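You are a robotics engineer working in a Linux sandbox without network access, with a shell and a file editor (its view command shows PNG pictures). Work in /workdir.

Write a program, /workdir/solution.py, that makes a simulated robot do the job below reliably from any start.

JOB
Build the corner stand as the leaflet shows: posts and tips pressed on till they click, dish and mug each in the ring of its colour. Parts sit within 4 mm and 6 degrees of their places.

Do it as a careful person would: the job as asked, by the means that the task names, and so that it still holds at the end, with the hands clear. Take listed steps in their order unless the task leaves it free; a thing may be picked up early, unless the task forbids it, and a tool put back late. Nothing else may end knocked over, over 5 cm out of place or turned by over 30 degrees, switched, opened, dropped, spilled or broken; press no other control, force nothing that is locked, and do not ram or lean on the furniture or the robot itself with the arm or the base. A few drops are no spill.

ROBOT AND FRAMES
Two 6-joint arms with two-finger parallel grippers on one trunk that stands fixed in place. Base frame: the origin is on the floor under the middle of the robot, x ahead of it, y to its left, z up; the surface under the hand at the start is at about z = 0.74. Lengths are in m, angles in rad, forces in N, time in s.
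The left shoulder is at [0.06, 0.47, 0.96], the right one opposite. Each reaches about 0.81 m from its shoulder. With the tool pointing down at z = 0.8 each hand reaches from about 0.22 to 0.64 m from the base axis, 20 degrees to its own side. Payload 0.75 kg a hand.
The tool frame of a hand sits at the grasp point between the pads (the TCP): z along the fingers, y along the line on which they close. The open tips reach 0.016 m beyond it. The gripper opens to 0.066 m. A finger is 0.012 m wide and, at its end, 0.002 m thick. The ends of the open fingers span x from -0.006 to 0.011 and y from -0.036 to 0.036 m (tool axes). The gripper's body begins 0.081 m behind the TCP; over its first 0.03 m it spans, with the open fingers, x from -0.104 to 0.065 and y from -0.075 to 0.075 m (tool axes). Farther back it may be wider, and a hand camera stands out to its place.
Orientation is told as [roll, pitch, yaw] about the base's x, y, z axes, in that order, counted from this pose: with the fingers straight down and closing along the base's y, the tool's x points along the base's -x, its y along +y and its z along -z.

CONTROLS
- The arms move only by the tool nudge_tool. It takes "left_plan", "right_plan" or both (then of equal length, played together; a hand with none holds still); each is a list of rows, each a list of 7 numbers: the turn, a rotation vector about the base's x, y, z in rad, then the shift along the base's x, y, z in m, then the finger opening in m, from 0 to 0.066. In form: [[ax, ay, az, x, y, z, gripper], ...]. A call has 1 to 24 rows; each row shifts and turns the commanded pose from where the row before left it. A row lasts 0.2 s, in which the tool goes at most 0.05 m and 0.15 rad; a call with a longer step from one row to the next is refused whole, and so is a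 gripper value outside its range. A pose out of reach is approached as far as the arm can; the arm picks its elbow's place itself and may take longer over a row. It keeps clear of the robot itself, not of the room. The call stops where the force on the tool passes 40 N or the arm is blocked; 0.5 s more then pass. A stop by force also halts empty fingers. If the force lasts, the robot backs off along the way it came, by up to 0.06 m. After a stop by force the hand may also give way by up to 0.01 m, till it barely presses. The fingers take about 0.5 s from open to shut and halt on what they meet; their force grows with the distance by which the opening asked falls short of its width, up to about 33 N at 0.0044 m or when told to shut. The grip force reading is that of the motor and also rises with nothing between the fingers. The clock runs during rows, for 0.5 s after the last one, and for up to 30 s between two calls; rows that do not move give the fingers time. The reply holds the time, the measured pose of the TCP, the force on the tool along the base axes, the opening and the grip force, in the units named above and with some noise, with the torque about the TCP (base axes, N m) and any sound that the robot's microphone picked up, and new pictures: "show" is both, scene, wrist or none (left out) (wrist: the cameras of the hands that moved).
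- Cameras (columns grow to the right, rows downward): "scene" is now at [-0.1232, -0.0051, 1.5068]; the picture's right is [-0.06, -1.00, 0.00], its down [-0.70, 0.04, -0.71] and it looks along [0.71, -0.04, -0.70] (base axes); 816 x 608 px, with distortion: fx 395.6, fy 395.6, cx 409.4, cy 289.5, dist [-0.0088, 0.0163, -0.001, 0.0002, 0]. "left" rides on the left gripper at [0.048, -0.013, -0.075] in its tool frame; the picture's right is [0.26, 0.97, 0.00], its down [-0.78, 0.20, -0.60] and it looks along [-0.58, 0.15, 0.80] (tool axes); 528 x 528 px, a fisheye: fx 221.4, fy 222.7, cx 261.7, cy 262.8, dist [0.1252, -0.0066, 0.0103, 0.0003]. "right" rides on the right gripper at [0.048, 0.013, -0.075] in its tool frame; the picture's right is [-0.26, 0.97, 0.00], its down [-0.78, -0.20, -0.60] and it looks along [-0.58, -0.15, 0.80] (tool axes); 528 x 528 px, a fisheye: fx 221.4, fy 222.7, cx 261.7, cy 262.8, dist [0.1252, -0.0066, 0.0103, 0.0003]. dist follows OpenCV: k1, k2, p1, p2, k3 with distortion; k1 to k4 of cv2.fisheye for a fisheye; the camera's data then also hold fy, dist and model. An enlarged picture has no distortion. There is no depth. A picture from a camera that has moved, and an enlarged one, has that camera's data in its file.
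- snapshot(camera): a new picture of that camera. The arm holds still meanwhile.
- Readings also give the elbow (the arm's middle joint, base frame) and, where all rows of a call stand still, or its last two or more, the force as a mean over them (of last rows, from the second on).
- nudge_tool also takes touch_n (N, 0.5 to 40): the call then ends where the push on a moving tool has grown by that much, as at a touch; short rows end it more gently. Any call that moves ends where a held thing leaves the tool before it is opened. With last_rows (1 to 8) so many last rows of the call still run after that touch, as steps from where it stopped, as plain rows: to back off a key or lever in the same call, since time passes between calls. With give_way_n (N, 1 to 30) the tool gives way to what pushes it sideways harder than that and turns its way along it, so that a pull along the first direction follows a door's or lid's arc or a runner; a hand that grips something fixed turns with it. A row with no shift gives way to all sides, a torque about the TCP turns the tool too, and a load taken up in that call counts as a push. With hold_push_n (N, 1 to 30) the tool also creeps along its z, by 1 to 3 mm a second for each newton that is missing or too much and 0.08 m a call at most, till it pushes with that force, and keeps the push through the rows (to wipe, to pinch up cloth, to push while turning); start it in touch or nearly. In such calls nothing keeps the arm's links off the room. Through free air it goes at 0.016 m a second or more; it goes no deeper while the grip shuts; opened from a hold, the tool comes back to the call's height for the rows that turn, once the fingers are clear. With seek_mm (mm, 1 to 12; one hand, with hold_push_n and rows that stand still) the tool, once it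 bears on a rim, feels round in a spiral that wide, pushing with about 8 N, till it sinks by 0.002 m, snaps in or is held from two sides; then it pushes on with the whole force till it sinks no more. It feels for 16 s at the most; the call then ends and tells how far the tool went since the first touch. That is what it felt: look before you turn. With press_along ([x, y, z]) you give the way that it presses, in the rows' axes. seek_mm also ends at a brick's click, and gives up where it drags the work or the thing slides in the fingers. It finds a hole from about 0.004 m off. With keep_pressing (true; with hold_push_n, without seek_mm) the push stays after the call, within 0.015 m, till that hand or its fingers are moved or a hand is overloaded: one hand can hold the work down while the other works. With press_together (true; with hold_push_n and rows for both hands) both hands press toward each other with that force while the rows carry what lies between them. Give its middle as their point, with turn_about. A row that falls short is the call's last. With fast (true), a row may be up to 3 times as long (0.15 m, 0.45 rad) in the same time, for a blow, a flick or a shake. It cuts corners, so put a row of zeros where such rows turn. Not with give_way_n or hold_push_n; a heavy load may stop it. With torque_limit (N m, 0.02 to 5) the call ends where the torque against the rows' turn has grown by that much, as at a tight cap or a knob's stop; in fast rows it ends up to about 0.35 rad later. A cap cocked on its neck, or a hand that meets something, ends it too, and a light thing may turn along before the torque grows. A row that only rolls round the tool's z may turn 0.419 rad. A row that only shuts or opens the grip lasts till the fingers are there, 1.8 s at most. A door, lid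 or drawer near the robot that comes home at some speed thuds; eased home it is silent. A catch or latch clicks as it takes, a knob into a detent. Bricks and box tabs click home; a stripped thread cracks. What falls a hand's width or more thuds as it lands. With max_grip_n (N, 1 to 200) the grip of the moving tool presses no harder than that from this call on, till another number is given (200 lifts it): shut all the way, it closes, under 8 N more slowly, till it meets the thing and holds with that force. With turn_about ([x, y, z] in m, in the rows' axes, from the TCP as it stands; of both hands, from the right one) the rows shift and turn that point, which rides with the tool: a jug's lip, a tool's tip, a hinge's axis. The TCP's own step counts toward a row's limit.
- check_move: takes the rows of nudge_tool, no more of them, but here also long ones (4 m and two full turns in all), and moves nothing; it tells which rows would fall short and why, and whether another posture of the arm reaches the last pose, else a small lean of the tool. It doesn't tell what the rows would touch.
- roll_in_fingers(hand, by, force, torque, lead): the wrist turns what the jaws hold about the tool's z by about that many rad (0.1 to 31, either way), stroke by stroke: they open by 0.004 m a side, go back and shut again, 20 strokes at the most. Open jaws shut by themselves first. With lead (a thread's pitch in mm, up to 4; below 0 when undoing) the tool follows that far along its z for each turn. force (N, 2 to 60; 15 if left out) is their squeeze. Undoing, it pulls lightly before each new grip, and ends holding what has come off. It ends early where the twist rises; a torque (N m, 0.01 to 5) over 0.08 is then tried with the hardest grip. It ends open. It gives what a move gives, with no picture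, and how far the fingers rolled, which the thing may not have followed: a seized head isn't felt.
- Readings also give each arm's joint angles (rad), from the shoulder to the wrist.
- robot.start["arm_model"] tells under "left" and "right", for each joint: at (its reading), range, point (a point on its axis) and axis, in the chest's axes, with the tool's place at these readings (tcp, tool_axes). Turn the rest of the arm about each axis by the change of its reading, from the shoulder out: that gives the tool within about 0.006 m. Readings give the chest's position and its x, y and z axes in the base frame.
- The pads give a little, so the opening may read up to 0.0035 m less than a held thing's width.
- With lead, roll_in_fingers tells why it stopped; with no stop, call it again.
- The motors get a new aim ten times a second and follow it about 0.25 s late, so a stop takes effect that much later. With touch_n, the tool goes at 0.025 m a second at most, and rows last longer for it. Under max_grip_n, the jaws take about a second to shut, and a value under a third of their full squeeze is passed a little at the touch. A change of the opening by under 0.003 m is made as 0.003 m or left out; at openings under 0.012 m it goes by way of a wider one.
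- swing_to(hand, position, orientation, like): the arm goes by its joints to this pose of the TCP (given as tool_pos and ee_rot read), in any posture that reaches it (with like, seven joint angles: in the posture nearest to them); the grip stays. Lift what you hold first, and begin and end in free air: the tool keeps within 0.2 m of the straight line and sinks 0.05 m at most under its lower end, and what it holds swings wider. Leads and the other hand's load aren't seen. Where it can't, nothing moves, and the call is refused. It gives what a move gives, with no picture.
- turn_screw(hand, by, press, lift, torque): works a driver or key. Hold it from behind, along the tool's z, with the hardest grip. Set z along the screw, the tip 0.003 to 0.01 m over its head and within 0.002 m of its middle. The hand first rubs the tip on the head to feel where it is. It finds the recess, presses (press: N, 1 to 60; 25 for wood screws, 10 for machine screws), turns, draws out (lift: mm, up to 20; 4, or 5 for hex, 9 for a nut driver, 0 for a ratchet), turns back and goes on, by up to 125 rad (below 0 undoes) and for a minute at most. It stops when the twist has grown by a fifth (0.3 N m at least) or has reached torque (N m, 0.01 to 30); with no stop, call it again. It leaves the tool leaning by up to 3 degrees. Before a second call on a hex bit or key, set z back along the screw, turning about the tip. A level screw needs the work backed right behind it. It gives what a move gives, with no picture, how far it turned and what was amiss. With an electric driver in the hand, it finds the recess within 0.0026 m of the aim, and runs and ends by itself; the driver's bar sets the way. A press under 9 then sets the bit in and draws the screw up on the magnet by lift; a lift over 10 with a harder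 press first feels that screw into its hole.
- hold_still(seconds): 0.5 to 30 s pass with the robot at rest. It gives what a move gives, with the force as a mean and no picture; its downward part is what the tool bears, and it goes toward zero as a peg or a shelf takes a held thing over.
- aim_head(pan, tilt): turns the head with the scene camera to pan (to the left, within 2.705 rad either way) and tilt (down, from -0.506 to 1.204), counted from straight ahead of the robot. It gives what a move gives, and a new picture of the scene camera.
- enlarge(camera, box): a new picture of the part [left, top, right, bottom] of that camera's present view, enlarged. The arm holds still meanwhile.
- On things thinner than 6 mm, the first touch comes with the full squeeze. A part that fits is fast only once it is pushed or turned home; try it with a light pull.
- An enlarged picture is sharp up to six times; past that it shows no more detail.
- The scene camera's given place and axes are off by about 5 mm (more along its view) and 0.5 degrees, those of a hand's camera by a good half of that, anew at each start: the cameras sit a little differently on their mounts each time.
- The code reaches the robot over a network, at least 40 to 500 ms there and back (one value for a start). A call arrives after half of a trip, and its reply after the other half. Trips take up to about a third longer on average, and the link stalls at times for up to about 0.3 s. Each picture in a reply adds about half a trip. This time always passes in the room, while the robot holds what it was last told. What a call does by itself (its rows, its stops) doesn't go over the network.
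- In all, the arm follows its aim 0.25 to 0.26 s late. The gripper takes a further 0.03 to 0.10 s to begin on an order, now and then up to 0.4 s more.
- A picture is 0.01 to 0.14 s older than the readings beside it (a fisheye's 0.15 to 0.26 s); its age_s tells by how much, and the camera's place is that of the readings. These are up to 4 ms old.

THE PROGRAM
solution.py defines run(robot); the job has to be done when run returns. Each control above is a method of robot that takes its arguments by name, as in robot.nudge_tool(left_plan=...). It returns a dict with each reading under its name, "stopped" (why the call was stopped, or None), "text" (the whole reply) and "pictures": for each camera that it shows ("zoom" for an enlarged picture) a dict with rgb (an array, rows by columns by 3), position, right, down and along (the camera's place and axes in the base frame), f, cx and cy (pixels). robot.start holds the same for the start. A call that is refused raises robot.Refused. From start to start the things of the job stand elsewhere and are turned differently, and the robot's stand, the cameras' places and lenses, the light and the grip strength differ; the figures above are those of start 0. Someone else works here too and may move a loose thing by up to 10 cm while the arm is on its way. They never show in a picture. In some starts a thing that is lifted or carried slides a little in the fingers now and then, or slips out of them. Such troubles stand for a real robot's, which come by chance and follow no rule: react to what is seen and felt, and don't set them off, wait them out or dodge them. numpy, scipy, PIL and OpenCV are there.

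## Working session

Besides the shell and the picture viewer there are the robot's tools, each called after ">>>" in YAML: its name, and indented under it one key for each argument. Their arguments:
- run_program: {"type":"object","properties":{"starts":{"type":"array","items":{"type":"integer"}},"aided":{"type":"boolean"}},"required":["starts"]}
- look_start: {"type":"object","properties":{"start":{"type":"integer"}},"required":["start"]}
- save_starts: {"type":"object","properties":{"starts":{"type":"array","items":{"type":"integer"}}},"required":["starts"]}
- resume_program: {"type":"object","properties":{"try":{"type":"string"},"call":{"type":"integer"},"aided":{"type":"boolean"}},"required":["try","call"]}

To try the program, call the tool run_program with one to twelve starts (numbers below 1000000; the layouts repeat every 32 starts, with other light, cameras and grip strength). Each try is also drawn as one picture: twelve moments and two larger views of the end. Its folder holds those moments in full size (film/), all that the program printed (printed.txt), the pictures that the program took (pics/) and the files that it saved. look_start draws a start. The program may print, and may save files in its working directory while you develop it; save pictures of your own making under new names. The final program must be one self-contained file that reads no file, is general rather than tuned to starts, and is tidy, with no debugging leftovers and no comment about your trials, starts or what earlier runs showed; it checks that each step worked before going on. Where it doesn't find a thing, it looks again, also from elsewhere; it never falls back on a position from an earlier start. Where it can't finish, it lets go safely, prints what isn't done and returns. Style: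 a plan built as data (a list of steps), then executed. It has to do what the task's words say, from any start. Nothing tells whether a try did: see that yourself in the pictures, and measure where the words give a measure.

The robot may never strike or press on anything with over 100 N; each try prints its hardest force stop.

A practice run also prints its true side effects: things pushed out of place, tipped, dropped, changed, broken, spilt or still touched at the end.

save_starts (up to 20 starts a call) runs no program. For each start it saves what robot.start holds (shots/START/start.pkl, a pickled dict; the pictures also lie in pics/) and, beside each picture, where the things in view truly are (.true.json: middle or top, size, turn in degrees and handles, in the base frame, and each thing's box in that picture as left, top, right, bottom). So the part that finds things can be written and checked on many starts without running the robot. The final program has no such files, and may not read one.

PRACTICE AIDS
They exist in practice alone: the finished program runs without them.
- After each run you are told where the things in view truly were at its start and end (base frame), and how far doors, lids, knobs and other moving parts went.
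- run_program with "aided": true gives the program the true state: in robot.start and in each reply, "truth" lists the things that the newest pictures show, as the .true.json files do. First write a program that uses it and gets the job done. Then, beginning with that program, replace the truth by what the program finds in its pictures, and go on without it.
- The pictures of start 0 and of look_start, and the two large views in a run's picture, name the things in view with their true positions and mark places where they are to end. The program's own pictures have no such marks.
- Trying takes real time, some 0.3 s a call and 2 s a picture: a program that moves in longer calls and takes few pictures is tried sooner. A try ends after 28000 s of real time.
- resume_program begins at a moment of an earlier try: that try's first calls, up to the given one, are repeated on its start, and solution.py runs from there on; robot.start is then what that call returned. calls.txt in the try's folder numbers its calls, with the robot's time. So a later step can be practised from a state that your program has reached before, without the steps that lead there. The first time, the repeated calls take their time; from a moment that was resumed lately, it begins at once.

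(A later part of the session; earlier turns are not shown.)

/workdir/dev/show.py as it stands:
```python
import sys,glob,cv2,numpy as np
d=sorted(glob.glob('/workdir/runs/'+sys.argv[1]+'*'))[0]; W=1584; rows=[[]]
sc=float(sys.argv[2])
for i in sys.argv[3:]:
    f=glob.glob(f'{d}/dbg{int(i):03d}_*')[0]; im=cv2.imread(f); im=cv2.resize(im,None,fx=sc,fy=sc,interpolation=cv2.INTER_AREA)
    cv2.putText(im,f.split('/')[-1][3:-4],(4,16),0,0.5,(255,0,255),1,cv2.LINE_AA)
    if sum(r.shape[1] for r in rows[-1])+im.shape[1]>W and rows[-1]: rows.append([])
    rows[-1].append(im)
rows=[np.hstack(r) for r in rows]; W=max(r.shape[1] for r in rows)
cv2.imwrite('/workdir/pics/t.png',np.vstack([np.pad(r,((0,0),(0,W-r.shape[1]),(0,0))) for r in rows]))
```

View /workdir/pics/t.png

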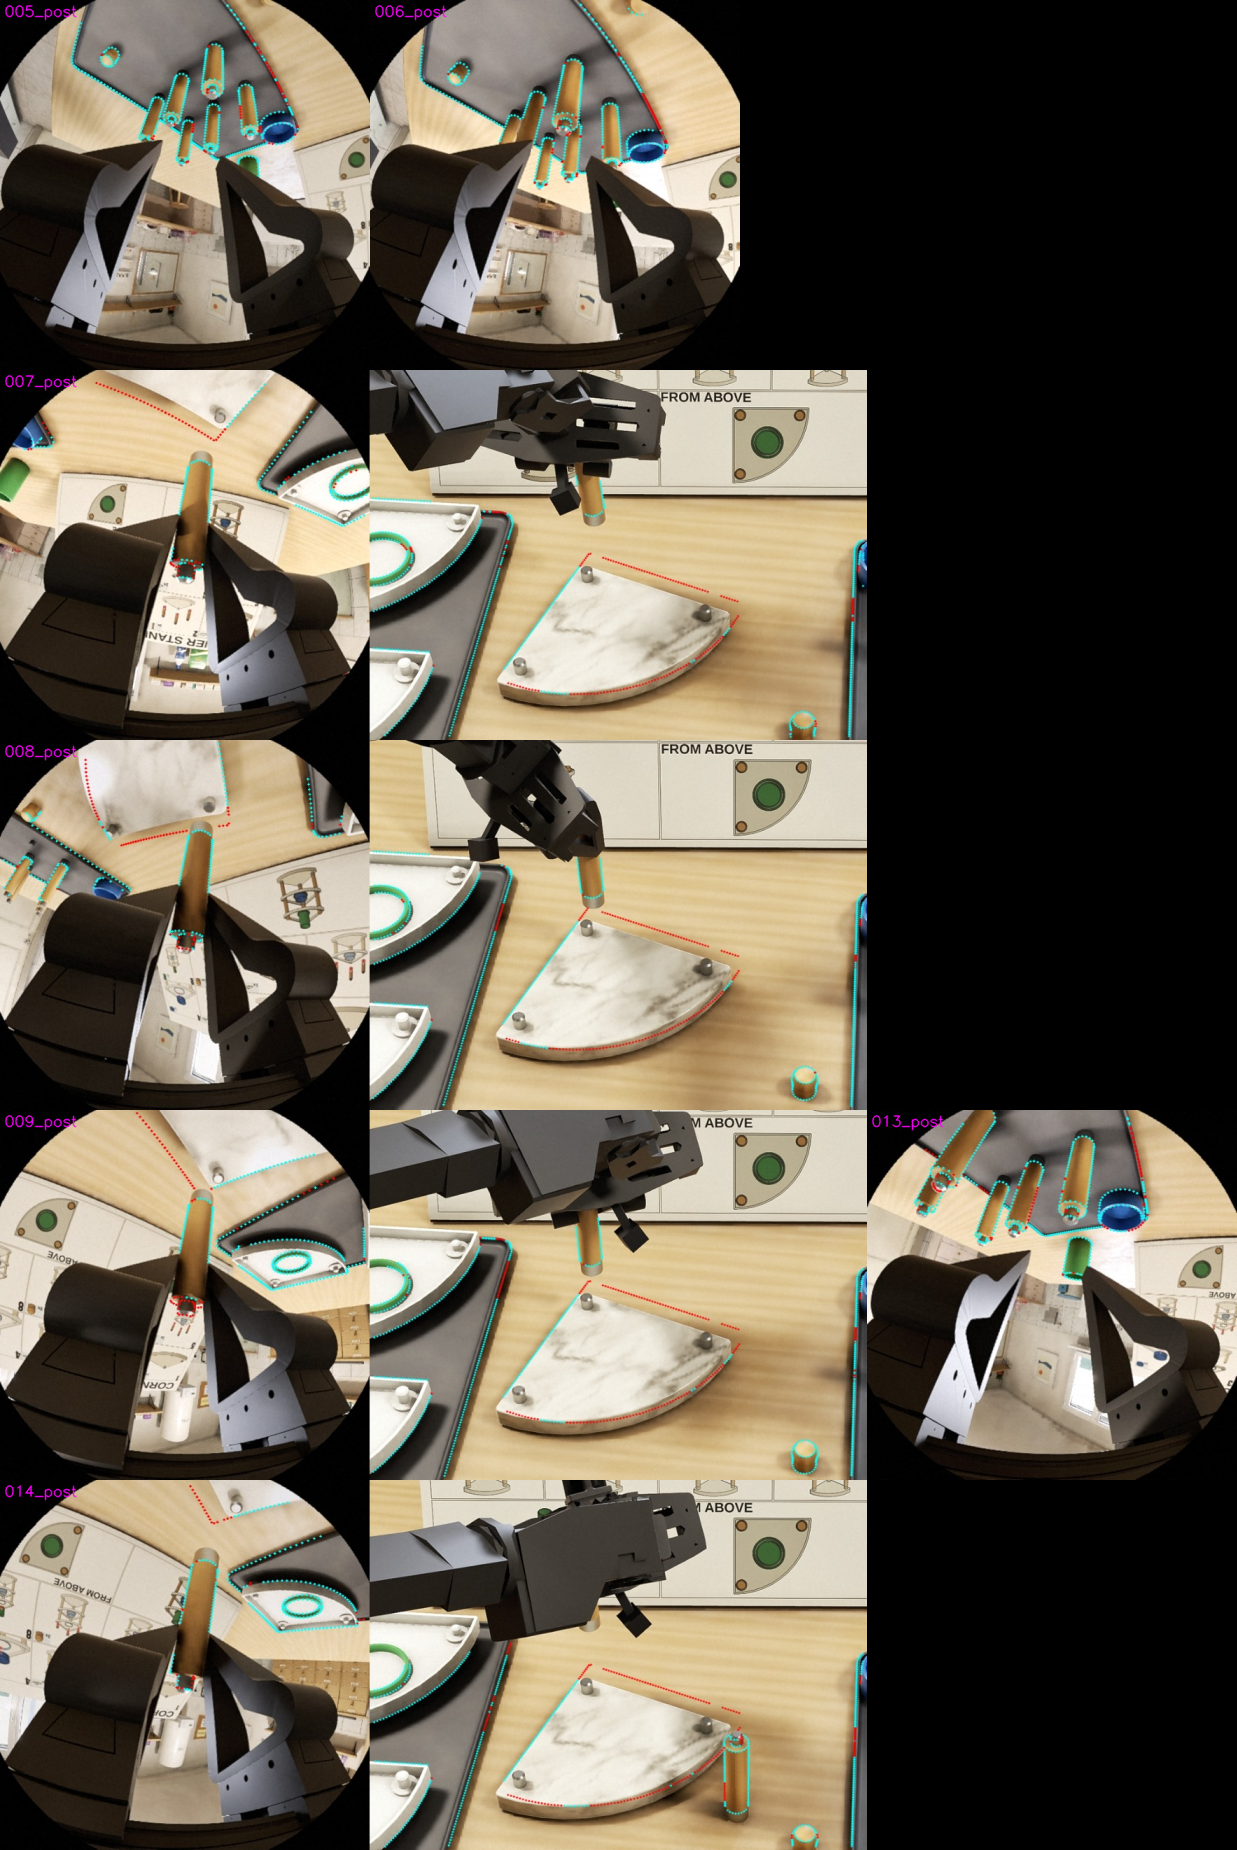

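```bash
cd /workdir && cat src/d_vision.py; cat src/c_shapes.py
```

```text
# ----------------------------------------------------------------------------
# Pictures, and fitting the models' edges to them
# ----------------------------------------------------------------------------

GRADIENT_UNIT = 1e-4


def camera_pose(picture):
    u, _, v = np.linalg.svd(np.array([picture["right"], picture["down"], picture["along"]], float).T)
    return pose(picture["position"], u @ v)


def features(rgb):
    """Brightness, orange against blue and green, on the scale of LOOKS."""
    red, green, blue = np.moveaxis(np.float32(rgb), -1, 0)
    total = red + green + blue + 30
    return np.stack([0.12 * np.log(total / 3), (red - blue) / total, (green - (red + blue) / 2) / total], -1)


def sample(image, pixels):
    flat = np.asarray(pixels, np.float32).reshape(-1, 2)
    grid = np.resize(flat, (len(flat) // 1024 + 1, 1024, 2))
    values = cv2.remap(image, grid, None, cv2.INTER_LINEAR, borderMode=cv2.BORDER_REPLICATE)
    return values.reshape(-1, image.shape[2])[:len(flat)].reshape(*np.shape(pixels)[:-1], image.shape[2])


class Rig:
    """What a camera rides on."""

    def __init__(self, frame):
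        self.pose = frame


class View:
    """A picture taken by a camera that sits at `mount` on `rig`."""

    def __init__(self, picture, rig, mount=np.eye(4)):
        self.rig, self.mount = rig, mount
        self.focal = np.array([picture["f"], picture.get("fy", picture["f"])], float)
        self.middle = np.array([picture["cx"], picture["cy"]], float)
        self.model, self.dist = picture.get("model"), picture.get("dist")
        self.rgb = np.ascontiguousarray(picture["rgb"], np.uint8)
        self.size = np.array(self.rgb.shape[1::-1])
        self.gradients = {}

    @property
    def pose(self):
        return self.rig.pose @ self.mount

    @property
    def eye(self):
        return self.pose[:3, 3]

    def project(self, points):
        p = apply(inv(self.pose), points)
        if self.model == "fisheye":
            angle = np.arctan2(np.hypot(p[..., :1], p[..., 1:2]), p[..., 2:])
            xy = unit(p[..., :2]) * angle * np.polyval([*self.dist[::-1], 1], angle ** 2)
        else:
            xy = p[..., :2] / np.maximum(p[..., 2:], 1e-4)
            if self.model:
                k1, k2, p1, p2, k3 = self.dist
                r2 = np.minimum((xy ** 2).sum(-1, keepdims=True), 4.0)
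                xy = xy * (np.polyval([k3, k2, k1, 1], r2) + 2 * xy @ [[p2], [p1]]) + r2 * [p2, p1]
        return xy * self.focal + self.middle

    def rays(self, pixels):
        xy = (pixels - self.middle) / self.focal
        if self.model == "fisheye":
            angles = np.linspace(0, 1.7, 600)
            angle = np.interp(norm(xy, axis=1), angles * np.polyval([*self.dist[::-1], 1], angles ** 2), angles)
            local = np.c_[unit(xy) * np.sin(angle)[:, None], np.cos(angle)]
        else:
            if self.model:
                xy = cv2.undistortPoints(xy[:, None], np.eye(3), np.array(self.dist, float))[:, 0]
            local = unit(np.c_[xy, np.ones(len(xy))])
        return local @ self.pose[:3, :3].T

    def shows(self, pixels, border=4):
        inside = ((pixels > border) & (pixels < self.size - 1 - border)).all(-1)
        if self.model == "fisheye":
            inside &= norm(pixels - self.middle, axis=-1) < 275
        return inside

    def scale_at(self, point):
        """About how many pixels a metre takes at that point."""
        return self.focal[0] / norm(point - self.eye)

    def detail(self, point):
        """The same, but nothing where the point is not in the picture."""
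        return self.scale_at(point) * self.shows(self.project(point), 15)

    def gradient(self, blur):
        """The steps of the features along the rows and the columns, as high as they are at an edge.

        It takes little memory: it counts in whole GRADIENT_UNITs, and is the smaller the more it is blurred.
        """
        if blur not in self.gradients:
            down, right = np.gradient(cv2.GaussianBlur(features(self.rgb), (0, 0), blur), axis=(0, 1))
            steps = np.dstack([right, down]) * float(2.5 * np.hypot(blur, 1) / GRADIENT_UNIT)
            self.gradients[blur] = cv2.resize(steps, (self.size // int(blur)).tolist()).astype(np.int16)
        return self.gradients[blur]


class Edges:
    """The points of a thing's edges at which a view should show a change of colour."""

    def __init__(self, view, thing, things, spacing=5.0):
        self.view, self.thing = view, thing
        eye, scale = view.eye, view.scale_at(thing.centre)
        pieces = [piece for solid in thing.solids
                  for piece in solid.edges(apply(inv(thing.pose), eye), max(spacing / scale, 0.0006))]
        local, along = (np.vstack(part) for part in zip(*pieces))
        points, along = apply(thing.pose, local), along @ thing.pose[:3, :3].T
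        shown = view.shows(view.project(points)) & ((points - eye) @ view.pose[:3, Z] > 0.005)
        local, points, along = local[shown], points[shown], along[shown]
        across = unit(np.cross(points - eye, along))
        beside = points + np.multiply.outer([-2.5 / scale - 0.0003, -0.0003, 0.0003, 2.5 / scale + 0.0003], across)
        depth, material, owner = (a.reshape(4, -1) for a in cast(things, eye, unit(beside - eye).reshape(-1, 3)))
        changes = np.nan_to_num(np.diff(LOOK[material], axis=0))
        change, (before, size, after) = changes[1], norm(changes, axis=2)
        front = np.argmin(depth[1:3], axis=0) + 1, np.arange(len(points))
        wooden = WOODEN[material].all(0)
        keep = ((owner[front] == things.index(thing)) & (abs(depth[front] - norm(points - eye, axis=1)) < 0.008)
                & (size > 0.05) & (np.maximum(before, after) < np.where(wooden, 0.6, 0.35) * size))
        for fickle, foils in FICKLE.items():
            keep &= (material != MATERIAL[fickle]).all(0) | np.isin(material, [MATERIAL[foil] for foil in foils]).any(0)
        self.local, self.change, self.wooden = local[keep], change[keep], wooden[keep]
        self.outward = -np.diff((owner[1:3, keep] == things.index(thing)).astype(int), axis=0)[0]
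        self.pixels = self.targets = view.project(points[keep])
        self.normals = unit(view.project(points[keep] + 1e-4 * along[keep]) - self.pixels)[:, ::-1] * [1, -1]
        side = view.project(points[keep] + 1e-4 * across[keep]) - self.pixels
        self.normals *= np.sign((side * self.normals).sum(1, keepdims=True))
        self.found = np.zeros(len(self.local), bool)

    def __len__(self):
        return len(self.local)

    def strength(self, steps, some=slice(None)):
        """The share of the expected change that is in these steps; between two kinds of wood any change counts."""
        change = np.float32(self.change[some])
        expected = (steps * (change / (change ** 2).sum(1, keepdims=True))).sum(-1)
        return np.where(self.wooden[some], np.hypot(2 * steps[..., 0], steps[..., 1]) / 0.13, expected)

    def search(self, reach):
        """Looks up to `reach` pixels across each edge for the change of colour."""
        offsets = np.arange(-reach - 4, reach + 4.1, 0.5)[:, None]
        line, along = self.pixels + offsets[..., None] * self.normals, self.normals[:, ::-1] * [1, -1]
        strip = np.mean([sample(self.view.rgb, line + k * along) for k in (-1.5, 0, 1.5)], axis=0)
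        step = self.strength(8 * gaussian_filter1d(features(strip), 2.0, axis=0, order=1))
        peak = (step >= np.roll(step, 1, 0)) & (step > np.roll(step, -1, 0)) & (abs(offsets) <= reach)
        merit = np.where(peak, np.minimum(step, 1.2) * np.exp(-(offsets / (1.3 * reach)) ** 2), 0)
        best, points = merit.argmax(0), np.arange(len(self))
        self.found = (merit[best, points] > 0) & (step[best, points] > 0.17)
        # The features tell which edge it is, but lean toward its dark side: the plain colours tell where it lies.
        slope = norm(gaussian_filter1d(strip, 1.5, axis=0, order=1), axis=-1)
        best = np.where(abs(offsets - offsets[best, 0]) <= 1.5, slope, 0).argmax(0).clip(1, len(offsets) - 2)
        before, top, after = (slope[best + k, points] for k in (-1, 0, 1))
        offset = offsets[best, 0] + 0.25 * np.clip((before - after) / np.minimum(before - 2 * top + after, -1e-9), -1, 1)
        self.targets = self.pixels + np.where(self.found, offset, 0)[:, None] * self.normals

    def errors(self):
        return ((self.targets - self.view.project(apply(self.thing.pose, self.local))) * self.normals).sum(1)

    def contrast(self, gradient, pixels, some=slice(None)):
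        """For each set of places of the points: how well the edges show there, 1 at best."""
        steps = sample(gradient, (pixels + 0.5) * (gradient.shape[1::-1] / self.view.size) - 0.5)
        x, y = np.float32(GRADIENT_UNIT * self.normals[some]).T[..., None]
        across = self.strength(x * steps[..., :3] + y * steps[..., 3:], some)
        along = self.strength(y * steps[..., :3] - x * steps[..., 3:], some)
        return np.clip(2.5 * (across - abs(along)), -0.3, 1).mean(-1)

    def motion(self, body):
        """How the points move in the picture with a twist of a body."""
        sign = self.thing.moves_with(body) - (body is self.view.rig)
        if not sign:
            return np.zeros((len(self), 2, 6))
        points = apply(self.thing.pose, self.local)
        here = self.view.project(points)
        shift = np.stack([self.view.project(points + 1e-5 * axis) - here for axis in np.eye(3)], -1) / 1e-5
        return sign * np.concatenate([shift, np.cross((points - body.pose[:3, 3])[:, None], shift)], -1)

    def slopes(self, free):
        """How the errors fall with a twist of each free body."""
        return np.hstack([np.einsum("ij,ijk->ik", self.normals, self.motion(body)) for body in free])


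def all_edges(views, things, subjects):
    return [edges for view in views for thing in subjects if len(edges := Edges(view, thing, things))]


def likeness(views, things, subjects):
    """How well the subjects' edges show in the pictures (1 at best), and how many points of them are in sight."""
    edges = all_edges(views, things, subjects)
    count = sum(map(len, edges))
    return sum(len(e) * e.contrast(e.view.gradient(1), e.pixels) for e in edges) / (count + 3), count


def move_body(body, twist, things):
    """Twists a body, and with it what it holds."""
    before = body.pose
    body.pose = twisted(before, twist)
    for thing in things:
        if thing is not body and thing.moves_with(body):
            thing.pose = body.pose @ inv(before) @ thing.pose


def hunt(views, things, subjects, body, covariance, effort=1.0):
    """Tries many likely twists of a body, and applies the one that lays the edges best on the pictures."""
    edges = all_edges(views, things, subjects)
    if not edges:
        return
    some = slice(None, None, sum(map(len, edges)) // 200 + 1)
    root = np.linalg.cholesky(covariance)
    motions = [e.motion(body)[some] @ root for e in edges]
    shares = np.array([len(m) for m in motions]) / sum(map(len, motions))
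    random, best = np.random.default_rng(0), np.zeros((1, 6))
    for width, count in zip((1.3, 0.45, 0.2, 0.1), (effort * np.array([4000, 2000, 1000, 1000])).astype(int)):
        tries = np.vstack([best, np.resize(best, (count, 6)) + width * random.standard_normal((count, 6))])
        score = -0.004 * (tries ** 2).sum(1)
        for e, motion, share in zip(edges, motions, shares):
            blur = 2 ** int(np.log2(np.clip(width * np.median(norm(motion, axis=(1, 2))) / 2.5, 1, 8)))
            for batch in np.array_split(np.arange(len(tries)), len(tries) // 1000 + 1):
                pixels = e.pixels[some] + np.tensordot(tries[batch], motion, (1, 2))
                score[batch] += share * e.contrast(e.view.gradient(blur), pixels, some)
        best = tries[np.argsort(-score)[:25]]
    move_body(body, root @ best[0], things)


def fit(views, things, subjects, priors, reaches=(8, 5, 3), starts=None):
    """Moves the bodies in `priors` (body: covariance) till the subjects' edges lie on the pictures.

    `starts` has the poses from which some priors count. Returns the covariance of each body.
    """
    free = list(priors)
    firmness = block_diag(*[inv(priors[body]) for body in free])
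    moved = np.concatenate([twist_between((starts or {}).get(body, body.pose), body.pose) for body in free])
    for reach in reaches:
        edges = all_edges(views, things, subjects)
        for e in edges:
            e.search(reach)
        slopes = [e.slopes(free) for e in edges]
        for width in (0.6 * reach, 0.35 * reach, 0.25 * reach):
            normal, pull = firmness.copy(), -firmness @ moved
            for e, slope in zip(edges, slopes):
                noise = np.hypot(1.0, 0.00025 * e.view.scale_at(e.thing.centre))
                errors = e.errors()
                weight = e.found / (1 + (errors / width) ** 2) ** 2 / noise ** 2
                # A whole outline may show a little too wide or too narrow: that tells nothing of the distance.
                swell = weight * e.outward
                weighted = slope.T * weight - np.outer(slope.T @ swell, swell) / (swell @ e.outward + 2 / noise ** 2)
                normal += weighted @ slope
                pull += weighted @ errors
            step = np.linalg.solve(normal, pull)
            moved = moved + step
            for body, twist in zip(free, step.reshape(-1, 6)):
                move_body(body, twist, things)
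    covariance = inv(normal)
    return {body: covariance[6 * k:6 * k + 6, 6 * k:6 * k + 6] for k, body in enumerate(free)}


def scan(view, things, floors, kind, attitudes, within):
    """Scores and poses at which one more thing, resting on one of the floors, would fit the picture."""
    grid = np.mgrid[0:view.size[1]:3, 0:view.size[0]:3][::-1]
    pixels = grid.reshape(2, -1).T
    rays = view.rays(pixels)
    depth, material, _ = cast(floors, view.eye, rays)
    spots = view.eye + rays * np.minimum(depth, 9)[:, None]
    explained = np.isfinite(cast([thing for thing in things if thing not in floors], view.eye, rays)[0])
    explained = cv2.dilate(explained.reshape(grid.shape[1:]).astype(np.float32), np.ones((3, 3)))
    gradient = view.gradient(1.5 if kind in ROUND else 2.5)
    gradient = gradient * (1 - cv2.resize(explained, gradient.shape[1::-1]))[..., None]
    usable = np.flatnonzero(view.shows(pixels) & within(spots))
    patches = np.c_[pixels // (0.25 * view.focal), material][usable]
    guesses = []
    for patch in np.unique(patches, axis=0):
        places = spots[usable[(patches == patch).all(1)]]
        middle, floor = places.mean(0), "table or tray" if kind == "base" else list(LOOKS)[int(patch[2])]
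        backdrop = Thing("floor", pose(middle), [box((-2, 2), (-2, 2), (-0.02, 0), floor)])
        for attitude in attitudes:
            thing = Thing(kind, pose(middle) @ attitude)
            edges = Edges(view, thing, [thing, backdrop], 3.0)
            if len(edges) < 10:
                continue
            points, shifts = apply(thing.pose, edges.local), places - middle
            for count, keep in ((14, len(shifts) // 30 + 10), (60, 25)):
                some = slice(None, None, max(1, len(points) // count))
                scores = edges.contrast(gradient, view.project(points[some] + shifts[:, None]), some)
                order = np.argsort(-scores)[:keep]
                shifts, scores = shifts[order], scores[order]
            guesses += zip(scores, pose(shifts) @ thing.pose)
    return guesses


def colouring(view, things, thing):
    """How well a view shows a thing's colours; the base must not show a shelf's ring, nor a tray the table's wood."""
    pixels = view.project(thing.centre) + thing.size * view.scale_at(thing.centre) * DISC
    pixels = pixels[view.shows(pixels)]
    _, material, owner = cast(things, view.eye, view.rays(pixels))
    own, shown = owner == things.index(thing), features(sample(view.rgb, pixels))[:, 1:]
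    if not own.any():
        return 1.0
    orange, green = shown[own].T
    if thing.kind == "base":
        return max(0, 1 - 20 * np.mean((orange < -0.15) | (green > 0.12)))
    if thing.kind == "tray":
        return np.clip(1.5 - 2 * np.mean(orange > np.percentile(shown[:, 0], (10, 75)).mean()), 0, 1)
    hues = LOOK[material[own], 1:]
    coloured = norm(hues, axis=1) > 0.2
    right = coloured & ((shown[own] * hues).sum(1) > 0.35 * (hues ** 2).sum(1))
    return min(1, 1.3 * (right.sum() + 1) / (coloured.sum() + 1))


# ----------------------------------------------------------------------------
# The things of the job. A thing's origin lies in its underside: on the axis of
# a round one, and at the square corner of the base and the shelves.
# ----------------------------------------------------------------------------

TABLE_TOP = 0.74
SLAB_TOP, POST_RISE, SHELF_FLOOR, STUD_FOOT, WALL = 0.020, 0.085, 0.014, 0.017, 0.003
PEGS = [(0.014, 0.014), (0.014, 0.1235), (0.1235, 0.014)]
RING = (0.064, 0.064)


def quadrant(inset):
    """The outline of the base and the shelves, moved inward by inset."""
    points = np.vstack([(0, 0), 0.1403 * about(Z, np.linspace(0, np.pi / 2, 13))[:, :2, X]])
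    after = unit(np.roll(points, -1, 0) - points)[:, ::-1] * [-1, 1]
    before = np.roll(after, 1, 0)
    return points + inset * (after + before) / (1 + (after * before).sum(1, keepdims=True))


def oblong(inset):
    """The outline of a tray, moved inward by inset."""
    corners = np.array([(1, 1), (-1, 1), (-1, -1), (1, -1)]) * (0.159, 0.083)
    angles = np.add.outer(np.arange(4), (0, 0.5, 1)).ravel() * np.pi / 2
    return np.repeat(corners, 3, 0) + (0.012 - inset) * about(Z, angles)[:, :2, X]


def slab(material, outline, sections, hollow=None):
    """A block through an outline at several (inset, height)."""
    loops = [level(outline(inset), z)[np.r_[0:len(outline(0)), 0]] for inset, z in sections]
    return Block(np.vstack(loops), material, loops, hollow)


def turned(material, profile, centre=(0.0, 0.0)):
    return Lathe([(r, z, material) for r, z in profile], centre)


def cup(colour, outer, inner, height):
    return Lathe([(0, 0.002, None), (outer, 0.002, colour), (outer, height, colour), (inner, height, colour),
                  (inner, 0.005, f"{colour} inside"), (0, 0.005, f"{colour} inside")])


def shelf(colour, outer, inner, stud_radius, stud_top):
    hollow = slab("white", quadrant, [(WALL, SHELF_FLOOR), (WALL, 0.07)])
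    ring = [(outer, SHELF_FLOOR), (outer, 0.0193), (inner, 0.0193), (inner, SHELF_FLOOR)]
    stud = [(0, 0), (0.01, 0), (0.01, STUD_FOOT), (stud_radius, STUD_FOOT), (stud_radius, stud_top), (0, stud_top)]
    return [slab("white", quadrant, [(0, 0.0105), (0, 0.0257)], hollow), turned(colour, ring, RING),
            *[turned("white", stud, peg) for peg in PEGS]]


SHEET = np.array([(0.142, 0.21, 0.265), (0, 0.21, 0.003), (0, -0.21, 0.003), (0.142, -0.21, 0.265)])
SHAPES = {
    "table": [box((-0.2, 0.6), (-0.65, 0.65), (-0.03, 0), "table")],  # from midway between the trays
    "tray": [slab("tray", oblong, [(0.006, 0), (0, 0.005), (0, 0.007), (0.0045, 0.011)],
                  hollow=slab("tray", oblong, [(0.007, 0.005), (0.007, 0.06)]))],
    "tray pin": [turned("tray", [(0.005, 0), (0.005, 0.009), (0, 0.009)])],
    "leaflet": [Block(np.vstack([SHEET, SHEET + (0.0002, 0, 0)]), "paper", [SHEET])],
    "base": [slab("marble", quadrant, [(0, 0.003), (0, 0.0194)]),
             *[turned("steel", [(0.005, 0.0194), (0.005, 0.032), (0, 0.032)], peg) for peg in PEGS]],
    "soap shelf": shelf("blue", 0.0334, 0.0302, 0.005, 0.029),
    "mug shelf": shelf("green", 0.0294, 0.0262, 0.004, 0.026),
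    "post": [Lathe([(0, 0, None), (0.009, 0, "steel"), (0.009, 0.0123, "steel"), (0.009, POST_RISE, "bamboo"),
                    (0.004, POST_RISE, "end grain"), (0.004, 0.0925, "mirrored bamboo"),
                    (0.0025, 0.094, "steel"), (0, 0.094, "steel")])],
    "tip": [Lathe([(0, 0, None), (0.0045, 0, "hole"), (0.009, 0, "end grain"), (0.009, 0.007, "bamboo"),
                   (0.0099, 0.014, "bamboo"), (0.0079, 0.0194, "bamboo"), (0, 0.022, "end grain")])],
    "dish": [cup("blue", 0.028, 0.025, 0.0232)],
    "mug": [cup("green", 0.0237, 0.0208, 0.0747)]}
STOCK = {"tray": 2, "leaflet": 1, "soap shelf": 1, "mug shelf": 1, "base": 1, "post": 6, "mug": 1, "dish": 1, "tip": 3}
ROUND = ("post", "tip", "dish", "mug")
FLAT = ("base", "soap shelf", "mug shelf")
PARTS = FLAT + ROUND
LYING_RADIUS = {"post": 0.009, "tip": 0.0095, "mug": 0.024}


def upright(kind, count):
    """Poses of a thing that stands with its middle over the origin, turned all round."""
    return all_round(count) @ pose(-Thing(kind, pose()).middle * (1, 1, 0))


def lying(kind, count):
    """Poses of a round thing that lies with its middle over the origin, turned all round."""
    return raised(all_round(count) @ about(Y, np.pi / 2) @ pose(-Thing(kind, pose()).middle), LYING_RADIUS[kind])


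# ----------------------------------------------------------------------------
# The robot's own shape
# ----------------------------------------------------------------------------

# Sections through a finger in the tool's frame: its extent in x, its extent outward from the gap, and z.
FINGER = [((-0.0015, 0.0082), (0.0005, 0.0023), 0.0155), ((-0.0138, 0.0156), (0.0037, 0.017), -0.02),
          ((-0.029, 0.029), (0.006, 0.028), -0.05), ((-0.029, 0.029), (0.007, 0.029), -0.08)]
FINGER_BACK = np.array([0.003, 0.006, 0.003])  # a point on the flat outer side of a shut finger
HAND_BULGE = np.array([(-0.115, 0, -0.147)])  # the corner of the hand that stands out farthest
WRIST_TO_TRUNK, BODY_FRONT = 0.195, 0.16  # the least distance of a wrist from the trunk's axis, and x of the bulge


def finger_sections(side, gap):
    return [np.array([(x, side * (gap / 2 + y), z) for x in xs for y in ys]) for xs, ys, z in FINGER]


def fingertips(gap, material):
    return [Block(np.vstack([end, root]), material, [np.array([root[3], end[3], end[2], end[0], root[0]])])
            for end, root, *_ in (finger_sections(side, gap) for side in (-1, 1))]


def hand_solids(side, gap):
    camera = -0.013 * side
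    return [*fingertips(gap, "robot"),
            *[Block(np.vstack(finger_sections(finger, gap)[1:]), "robot") for finger in (-1, 1)],
            box((-0.02, 0.02), (-0.076, 0.076), (-0.108, -0.079), "robot"),
            box((-0.035, 0.035), (-0.038, 0.038), (-0.23, -0.09), "robot"),
            box((-0.115, -0.035), (-0.024, 0.024), (-0.147, -0.098), "robot"),
            box((0.044, 0.064), (camera - 0.01, camera + 0.01), (-0.092, -0.072), "robot")]


def limb_solids(joints):
    return [Block(np.vstack([a + 0.028 * CUBE, b + 0.028 * CUBE]), "robot") for a, b in zip(joints, joints[1:])]
```

```bash
cd /workdir && bash dev/brief.sh 036_start17 | tail -32 | cut -c1-260; cat dev/t21.py
```

```text
== /workdir/runs/036_start17
37 t281 #4 tip(aside) l c7.7 l0.50 | stop  minq 0.82/0.73 n4
66 t349 #8 post l c1.8 l0.70 | seat | d(0.8,2.5) | snap@10.5  minq 0.82/0.72 n6
105 t434 #14 post r c1.1 l0.60 | seat | d(0.5,1.2) | snap@3.0  minq 0.86/0.77 n6
146 t525 #20 post r c3.9 l0.90 | seat | d(0.5,1.7) | snap@8.0  minq 0.74/0.72 n6
186 t612 #26 soap shelf l c0.4 l0.00 | seat | d(0.2,4.) | d(0.3,1.4)  minq 0.81/0.90 n7
225 t705 #33 dish r c6.8 l0.40 | stop  minq 0.73/0.69 n4
254 t776 #37 dish l c0.4 l0.30 | seat | d(0.8,0.4) | d(1.3,0.7)  minq 0.71/0.66 n7
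299 t877 #44 post l c4.2 l0.90 | seat | d(0.4,10.6) | d(0.7,1.3) | snap@5.5  minq 0.82/0.67 n9
350 t994 #53 post r c1.2 l0.70 | seat | d(0.4,1.2) | PUSH r1.18 | snap@20.0 | d(0.3,0.4)  minq 0.79/0.69 n8
416 t1145 #61 post r c3.5 l1.00 | seat | d(0.7,8.1) | d(0.7,8.4) | d(0.7,1.3) | PUSH l1.18 | snap@20.0 | d(0.1,0.9)  minq 0.79/0.76 n14
514 t1370 #75 mug shelf l c0.3 l0.20 | seat | d(0.9,0.) | d(0.9,-1.)  minq 0.92/0.84 n7
549 t1456 #82 tip l c1.4 l0.50 | seat | d(0.3,5.) | PUSH l1.18 | snap@24.0 | d(0.4,-0.6)  minq 0.76/0.50 n9
607 t1608 #91 tip l c3.5 l0.70 | seat | d(4.1,2.3) | d(2.1,0.1) | PUSH r1.18 | **721 #104 PRINT Trouble: the tip did not click  minq 0.69/0.19 n13
PUSH l1.18 | **736 #105 PRINT Trouble: the left camera does not show the tip where expected  minq 0.46/0.15 n1
PUSH r1.18 | **751 #106 PRINT Trouble: the right camera does not show the tip where expected  minq 0.59/0.08 n1
PUSH r1.04 | **766 #107 PRINT Trouble: the right camera does not show the tip where expected  minq 0.69/0.16 n1
PUSH r1.04 | **798 #109 PRINT Trouble: the right camera does not show the tip where expected  minq 0.67/0.11 n2
815 t2144 #109 tip r c2.0 l0.80 | seat | d(4.0,5.4) | d(14.5,28.5) | **856 #116 PRINT Trouble: the tip is another way round  minq 0.43/0.64 n7
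stop  minq 0.93/0.77 n2
885 t2382 #118 tip r c1.8 l0.67 | seat | d(1.7,18.6) | **912 #123 PRINT Trouble: the right camera does not show the mug shelf where expected  minq 0.62/0.27 n5
seat | d(10.4,47.2) | **932 #124 PRINT Trouble: the tip is another way round  minq 0.78/0.57 n1
stop  minq 0.84/0.35 n2
962 t2643 #126 tip r c2.0 l0.67 | seat | d(5.3,11.3) | d(1.2,11.7) | **1004 #133 PRINT Trouble: the right camera does not show the things near it where expected  minq 0.40/0.46 n7
seat | d(5.4,9.2) | d(24.1,10.8) | **1049 #138 PRINT Trouble: the right camera does not show the mug shelf where expected  minq 0.42/0.29 n5
seat | d(3.8,6.5) | PUSH l1.18 | **1117 #147 PRINT Trouble: the left camera does not show the tip where expected  minq 0.38/0.17 n9
PUSH r1.18 | **1194 #151 PRINT Trouble: the tip did not click  minq 0.73/0.20 n4
**1217 #151 PRINT Not done: tip on the mug shelf, tip on the mug shelf, mug on the mug shelf
**1217 #151 end
# replay the first survey of a run offline: t21.py RUN [RUN..]; draws pics/t.png for the last
import sys,time; sys.path.insert(0,'/workdir/dev')
import core
from core import *
cv2.setNumThreads(1)
def replay(run,draw_it=False):
    L=[]
    with open(f'/workdir/runs/{run}/log.pkl','rb') as f:
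        while len(L)<22:
            try: n,kw,r=pickle.load(f)
            except EOFError: break
            for v in r['pictures'].values(): v['rgb']=cv2.imdecode(v['rgb'],1)
            L.append((n,kw,r))
    class R: start=L[0][2]
    arms=[Arm(R,n) for n in('left','right')]
    ih=[i for i,l in enumerate(L) if l[0]=='aim_head'][0]
    for a in arms: a.read(L[ih][2])
    sc=Scene(R,arms); sc.head.pose=camera_pose(L[ih][2]['pictures']['scene'])
    i0=[i for i,l in enumerate(L) if l[0]=='snapshot' and l[1]['camera']=='scene'][0]
    views=[View(L[i0][2]['pictures']['scene'],sc.head)]+[View(L[i][2]['pictures']['zoom'],sc.head) for i in range(i0+1,i0+5)]
    rest=[View(l[2]['pictures']['zoom'],sc.head) for l in L[i0+5:] if l[0]=='enlarge']
    sc.close_ups=lambda things: rest or views[1:]
    s=int(run.split('start')[1])%32
    tj=json.load(open(glob.glob(f'/workdir/shots/{s}/**/*scene*.true.json',recursive=True)[0]))
    truth=truth_things((L[i0][2].get('truth') or [])+(tj if isinstance(tj,list) else tj['things']))
    qs={}
    def LOG(tag,*a):
        if tag=='found': qs[a[2]]=a[1]
    core.LOG=LOG; t0=time.time()
    sc.search(views)
    out={}
    def err(t):
        d,u=min([(norm((u.centre-t.centre)[:2]),u) for u in truth if u.kind==t.kind]+[(9,t)],key=lambda a:a[0]); return (t.centre-u.centre)[:2]
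    bias=np.median([err(t) for t in sc.of_kind('base','dish','mug','tip')],axis=0)
    for t in sc.of_kind(*STOCK):
        e=(err(t)-bias)*1e3; out.setdefault(t.kind,[]).append('%.2f%s'%(qs[t],'(%.0f,%.0f)'%tuple(e) if norm(e)>(2.5 if t.kind!='leaflet' else 15) else ''))
    print(run,'%.0fs'%(time.time()-t0),' | '.join(k[:4]+' '+' '.join(v) for k,v in out.items()),'MISSING '+str([k for k in STOCK if sc.missing(k)]) if any(map(sc.missing,STOCK)) else '',flush=True)
    if draw_it:
        E=all_edges(views,sc.bodies,sc.of_kind(*STOCK))
        for e in E: e.search(3)
        ims=[draw(v,E) for v in views]+[draw(views[0],[])]
        ims=[cv2.resize(im,(816,608)) for im in ims]
        cv2.imwrite('/workdir/pics/t.png',np.vstack([np.hstack(ims[:2]),np.hstack(ims[2:4]),np.hstack(ims[4:6])])[...,::-1])
    return sc,views,truth,bias
if __name__=='__main__':
    for run in sys.argv[1:]: replay(run,len(sys.argv)==2)
```

```bash
cd /workdir && awk '$1>=600 && $1<=700' runs/036_start17/dev.log | cut -c1-190 | head -70; python3 dev/show.py 036_start17 0.7 92 93 94 95 96 97 98 99 100 101
```

```text
600 1591    heard snap
600 1591   press 24.0 [-0.2  1.  -0.9  0.4 -0.1 -0.2] F [ 3.1 -1.4 23.1]
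601 1594   press 28.0 [ 0.2  0.9 -1.3  0.3 -0.1  0. ] F [ 1.4 -0.7 28.9]
602 1597   press 32.0 [ 0.5  0.9 -1.5 -0.1 -0.4  0.1] F [ 4.2 -1.7 33.6]
603 1601   press 0 [ 0.  -0.5  1.2 -0.1 -0.  -0.1] F [-0.1  0.1 -0.6]
607 1607   look#91 q [0.8 0.5] hand [ 0.3  0.1  0.4 -0.1 -0.   0. ]  part [ 0.5  0.4 -0.6] err [ 4.6  0.8 -0.6] tilt 0
607 1607   down [ 0.3  0.3 -0.6  0.   1.   2. ]
607 1608 ROUTE tip on the x left cost 3.5 lean 0.70 w20 [ 0.385 -0.043  0.74 ] [-1.22 -0.38  0.92  0.82  0.94 -1.72]
611 1618 ways [0.76 0.76 0.46 0.31 0.34 0.4  0.4  0.52 0.54 0.53 0.36 0.4  0.44 0.32 0.56]
611 1619   look#92 q [0.83 0.77] hand [-0.9 -0.3 -0.6  0.3 -0.2  0.1]  part [-0.8  1.2  0. ] err [-0.9 -0.3 -0. ] tilt 0
614 1624 ways [0.87 0.87 0.53 0.55 0.32 0.36 0.38 0.56 0.62 0.62 0.45 0.54 0.35 0.36 0.39]
614 1624   look#93 q [0.71 0.87] hand [-0.3 -0.3 -0.2 -0.1 -0.1 -0.1]  part [-0.7 -0.1 -0. ] err [-0.8  0.2 -0. ] tilt 0
617 1629   grasp miss [-0.5 -0.6  0.5 -0.2 -0.1  0.1]
619 1633  deliver seat [0.526 0.007 0.964] gap 17.7 [-0.93 -0.63  0.63  0.53  1.11 -0.96]
623 1643 ways [0.66 0.37 0.47 0.51]
623 1644   look#94 q [0.79 0.65] hand [ 0.9  0.6 -0.2 -0.1  0.1 -0.2]  inhand [-1.2  0.4  3.9 -0.2  3.  -1.1] err [ 6.9 -0.5 -1.5] tilt 1
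627 1652   look#95 q [0.82 0.7 ] hand [ 0.4  0.1 -0.5  0.  -0.  -0.1]  inhand [-0.   0.  -0.  -0.1 -0.1  0.1] err [ 6.7 -0.1 -1.3] tilt 3
631 1661   look#96 q [0.82 0.69] hand [ 0.5  0.3 -0.1 -0.   0.  -0. ]  inhand [ 0.1  0.  -0.1 -0.   0.1  0.1] err [ 6.8  0.3 -2. ] tilt 3
633 1668   hover [-0.5  0.  13.5  0.1  0.2 -0.1]
635 1676   press 1.5 [-0.2 -0.1 -0.2  0.  -0.5 -0. ] F [-0.2 -1.   3.6]
636 1680   press 3.0 [-1.1  0.8  0.   0.1 -0.1  0.1] F [ 0.1 -0.5  3.4]
637 1683   press 5.5 [-1.3  0.9 -0.8  0.   0.2  0.1] F [-2.1  3.5  6. ]
638 1687   press 8.0 [-2.3 -0.3 -4.3  0.2  0.5  0.1] F [-0.1  0.6  5.9]
640 1692   look#97 q [0.82 1.  ] hand [-0.9  0.7  0.2 -0.2 -0.5 -0.1] 
640 1692   down [-4.1  0.3  2.3 -0.1  0.  -0.7]
644 1705   look#98 q [0.81 0.74] hand [ 0.9  0.  -0.4  0.1  0.3 -0.1]  inhand [-3.5  0.4  4.1  0.2 -2.2 -0.5] err [10.3  1.1 -2.8] tilt 28
648 1720   look#99 q [0.83 0.62] hand [0.2 0.  0.2 0.1 0.2 0. ]  inhand [-0.2 -0.1  0.1  0.2 -0.3 -0.1] err [ 9.8  0.2 -3.1] tilt 26
650 1730   hover [-0.4  0.3 12.1  0.4  0.5  0.1]
652 1739   press 1.5 [-0.5  0.5 -4.2  0.2  0.2  0. ] F [ 0.  -0.4  2.3]
653 1742   press 3.0 [-0.1 -0.4 -0.7 -0.  -0.1  0.1] F [ 2.  -5.1 10.2]
654 1746   press 5.5 [-0.6 -0.3 -0.9 -0.1 -0.2  0.1] F [ 0.5  1.  10.1]
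655 1749   press 8.0 [-2.9 -0.6 -1.4 -0.3  0.1  0. ] F [-3.   2.1 10. ]
657 1753   look#100 q [0.69 1.  ] hand [ 1.1  0.2 -0.3 -0.2  0.4  0.2] 
657 1753   down [-2.1 -0.1  0.1 -0.4  0.6  0. ]
658 1758   press 0 [ 0.8  0.2  0.6  0.1 -0.4 -0. ] F [ 1.3 -2.   2.5]
660 1761  PUSH tip right cost 1.1 lean 1.18 [ 0.6  -0.62  0.85  1.25  0.86  0.04]
667 1779   look#101 q [0.78 0.2 ] hand [ 2.   0.2 -1.1 -0.1  0.6 -0. ]  part [-0.7 -0.5 -0.8] err [11.6  0.4  1.1] tilt 42
672 1788   press 6 [-0.9 -1.1 -0.4 -0.3  0.6 -0.3] F [-3.1 -1.2  5.5]
673 1792   press 8.0 [-0.6 -0.9  3.9 -0.1 -0.1  0. ] F [ 0.8 -0.3  8.3]
674 1795   press 12.0 [-0.5 -0.7  3.6  0.   0.2 -0.1] F [-4.1 -2.3 14.3]
675 1799   press 16.0 [-0.3 -0.6  3.6 -0.   0.3 -0.2] F [-3.6 -4.1 16.3]
676 1802   press 20.0 [-0.2 -0.5  3.4 -0.1  0.6 -0.3] F [-2.1 -4.  21.3]
677 1805   press 24.0 [-0.1 -0.6  3.4 -0.2  0.5 -0.2] F [-2.4 -2.7 24.6]
678 1808   press 28.0 [ 0.1 -0.3  3.4 -0.   0.  -0.1] F [-3.2 -3.6 28.7]
679 1811   press 32.0 [ 0.  -0.5  3.4 -0.2 -0.1  0. ] F [-6.2 -3.7 30.5]
680 1814   press 36.0 [-0.1 -0.4  3.4 -0.3 -0.2  0.1] F [-1.4 -1.7 33.2]
681 1817   press 0 [-0.4  0.1  0.8  0.   0.1 -0.1] F [ 0.2  0.4 -0.2]
685 1825   look#102 q [0.76 0.2 ] hand [ 0.7  0.1 -0.   0.1  0.1 -0. ]  part [-1.   0.2  0.3] err [10.3  0.4  1.4] tilt 44
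690 1832   press 6 [-0.7  0.1 -0.6 -0.1  0.4 -0.1] F [-2.8 -0.5  6.2]
691 1835   press 8.0 [-0.5  0.1  3.8 -0.   0.3 -0. ] F [-2.  -1.5 10.9]
692 1838   press 12.0 [-0.2  0.2  3.7  0.1  0.3 -0. ] F [ 1.3  0.1 15.5]
693 1841   press 16.0 [-0.2  0.1  3.6  0.1  0.4 -0. ] F [-3.9 -2.2 17.2]
694 1844   press 20.0 [-0.3  0.2  3.6  0.   0.1  0. ] F [ 2.3  0.3 21.2]
695 1847   press 24.0 [-0.4  0.   3.7  0.   0.  -0. ] F [ 0.7 -0.7 26.4]
696 1850   press 28.0 [-0.3  0.   3.6  0.1  0.4 -0.1] F [-0.4 -1.5 28.9]
697 1853   press 32.0 [-0.5  0.   3.5  0.1  0.4 -0.1] F [-1.3 -1.3 34.9]
698 1856   press 36.0 [-0.6  0.   3.4  0.   0.3 -0.1] F [-0.6 -0.5 37.4]
699 1859   press 0 [-0.2  0.5  1.1 -0.1  0.1  0. ] F [-3.  -2.8 -1.2]
```

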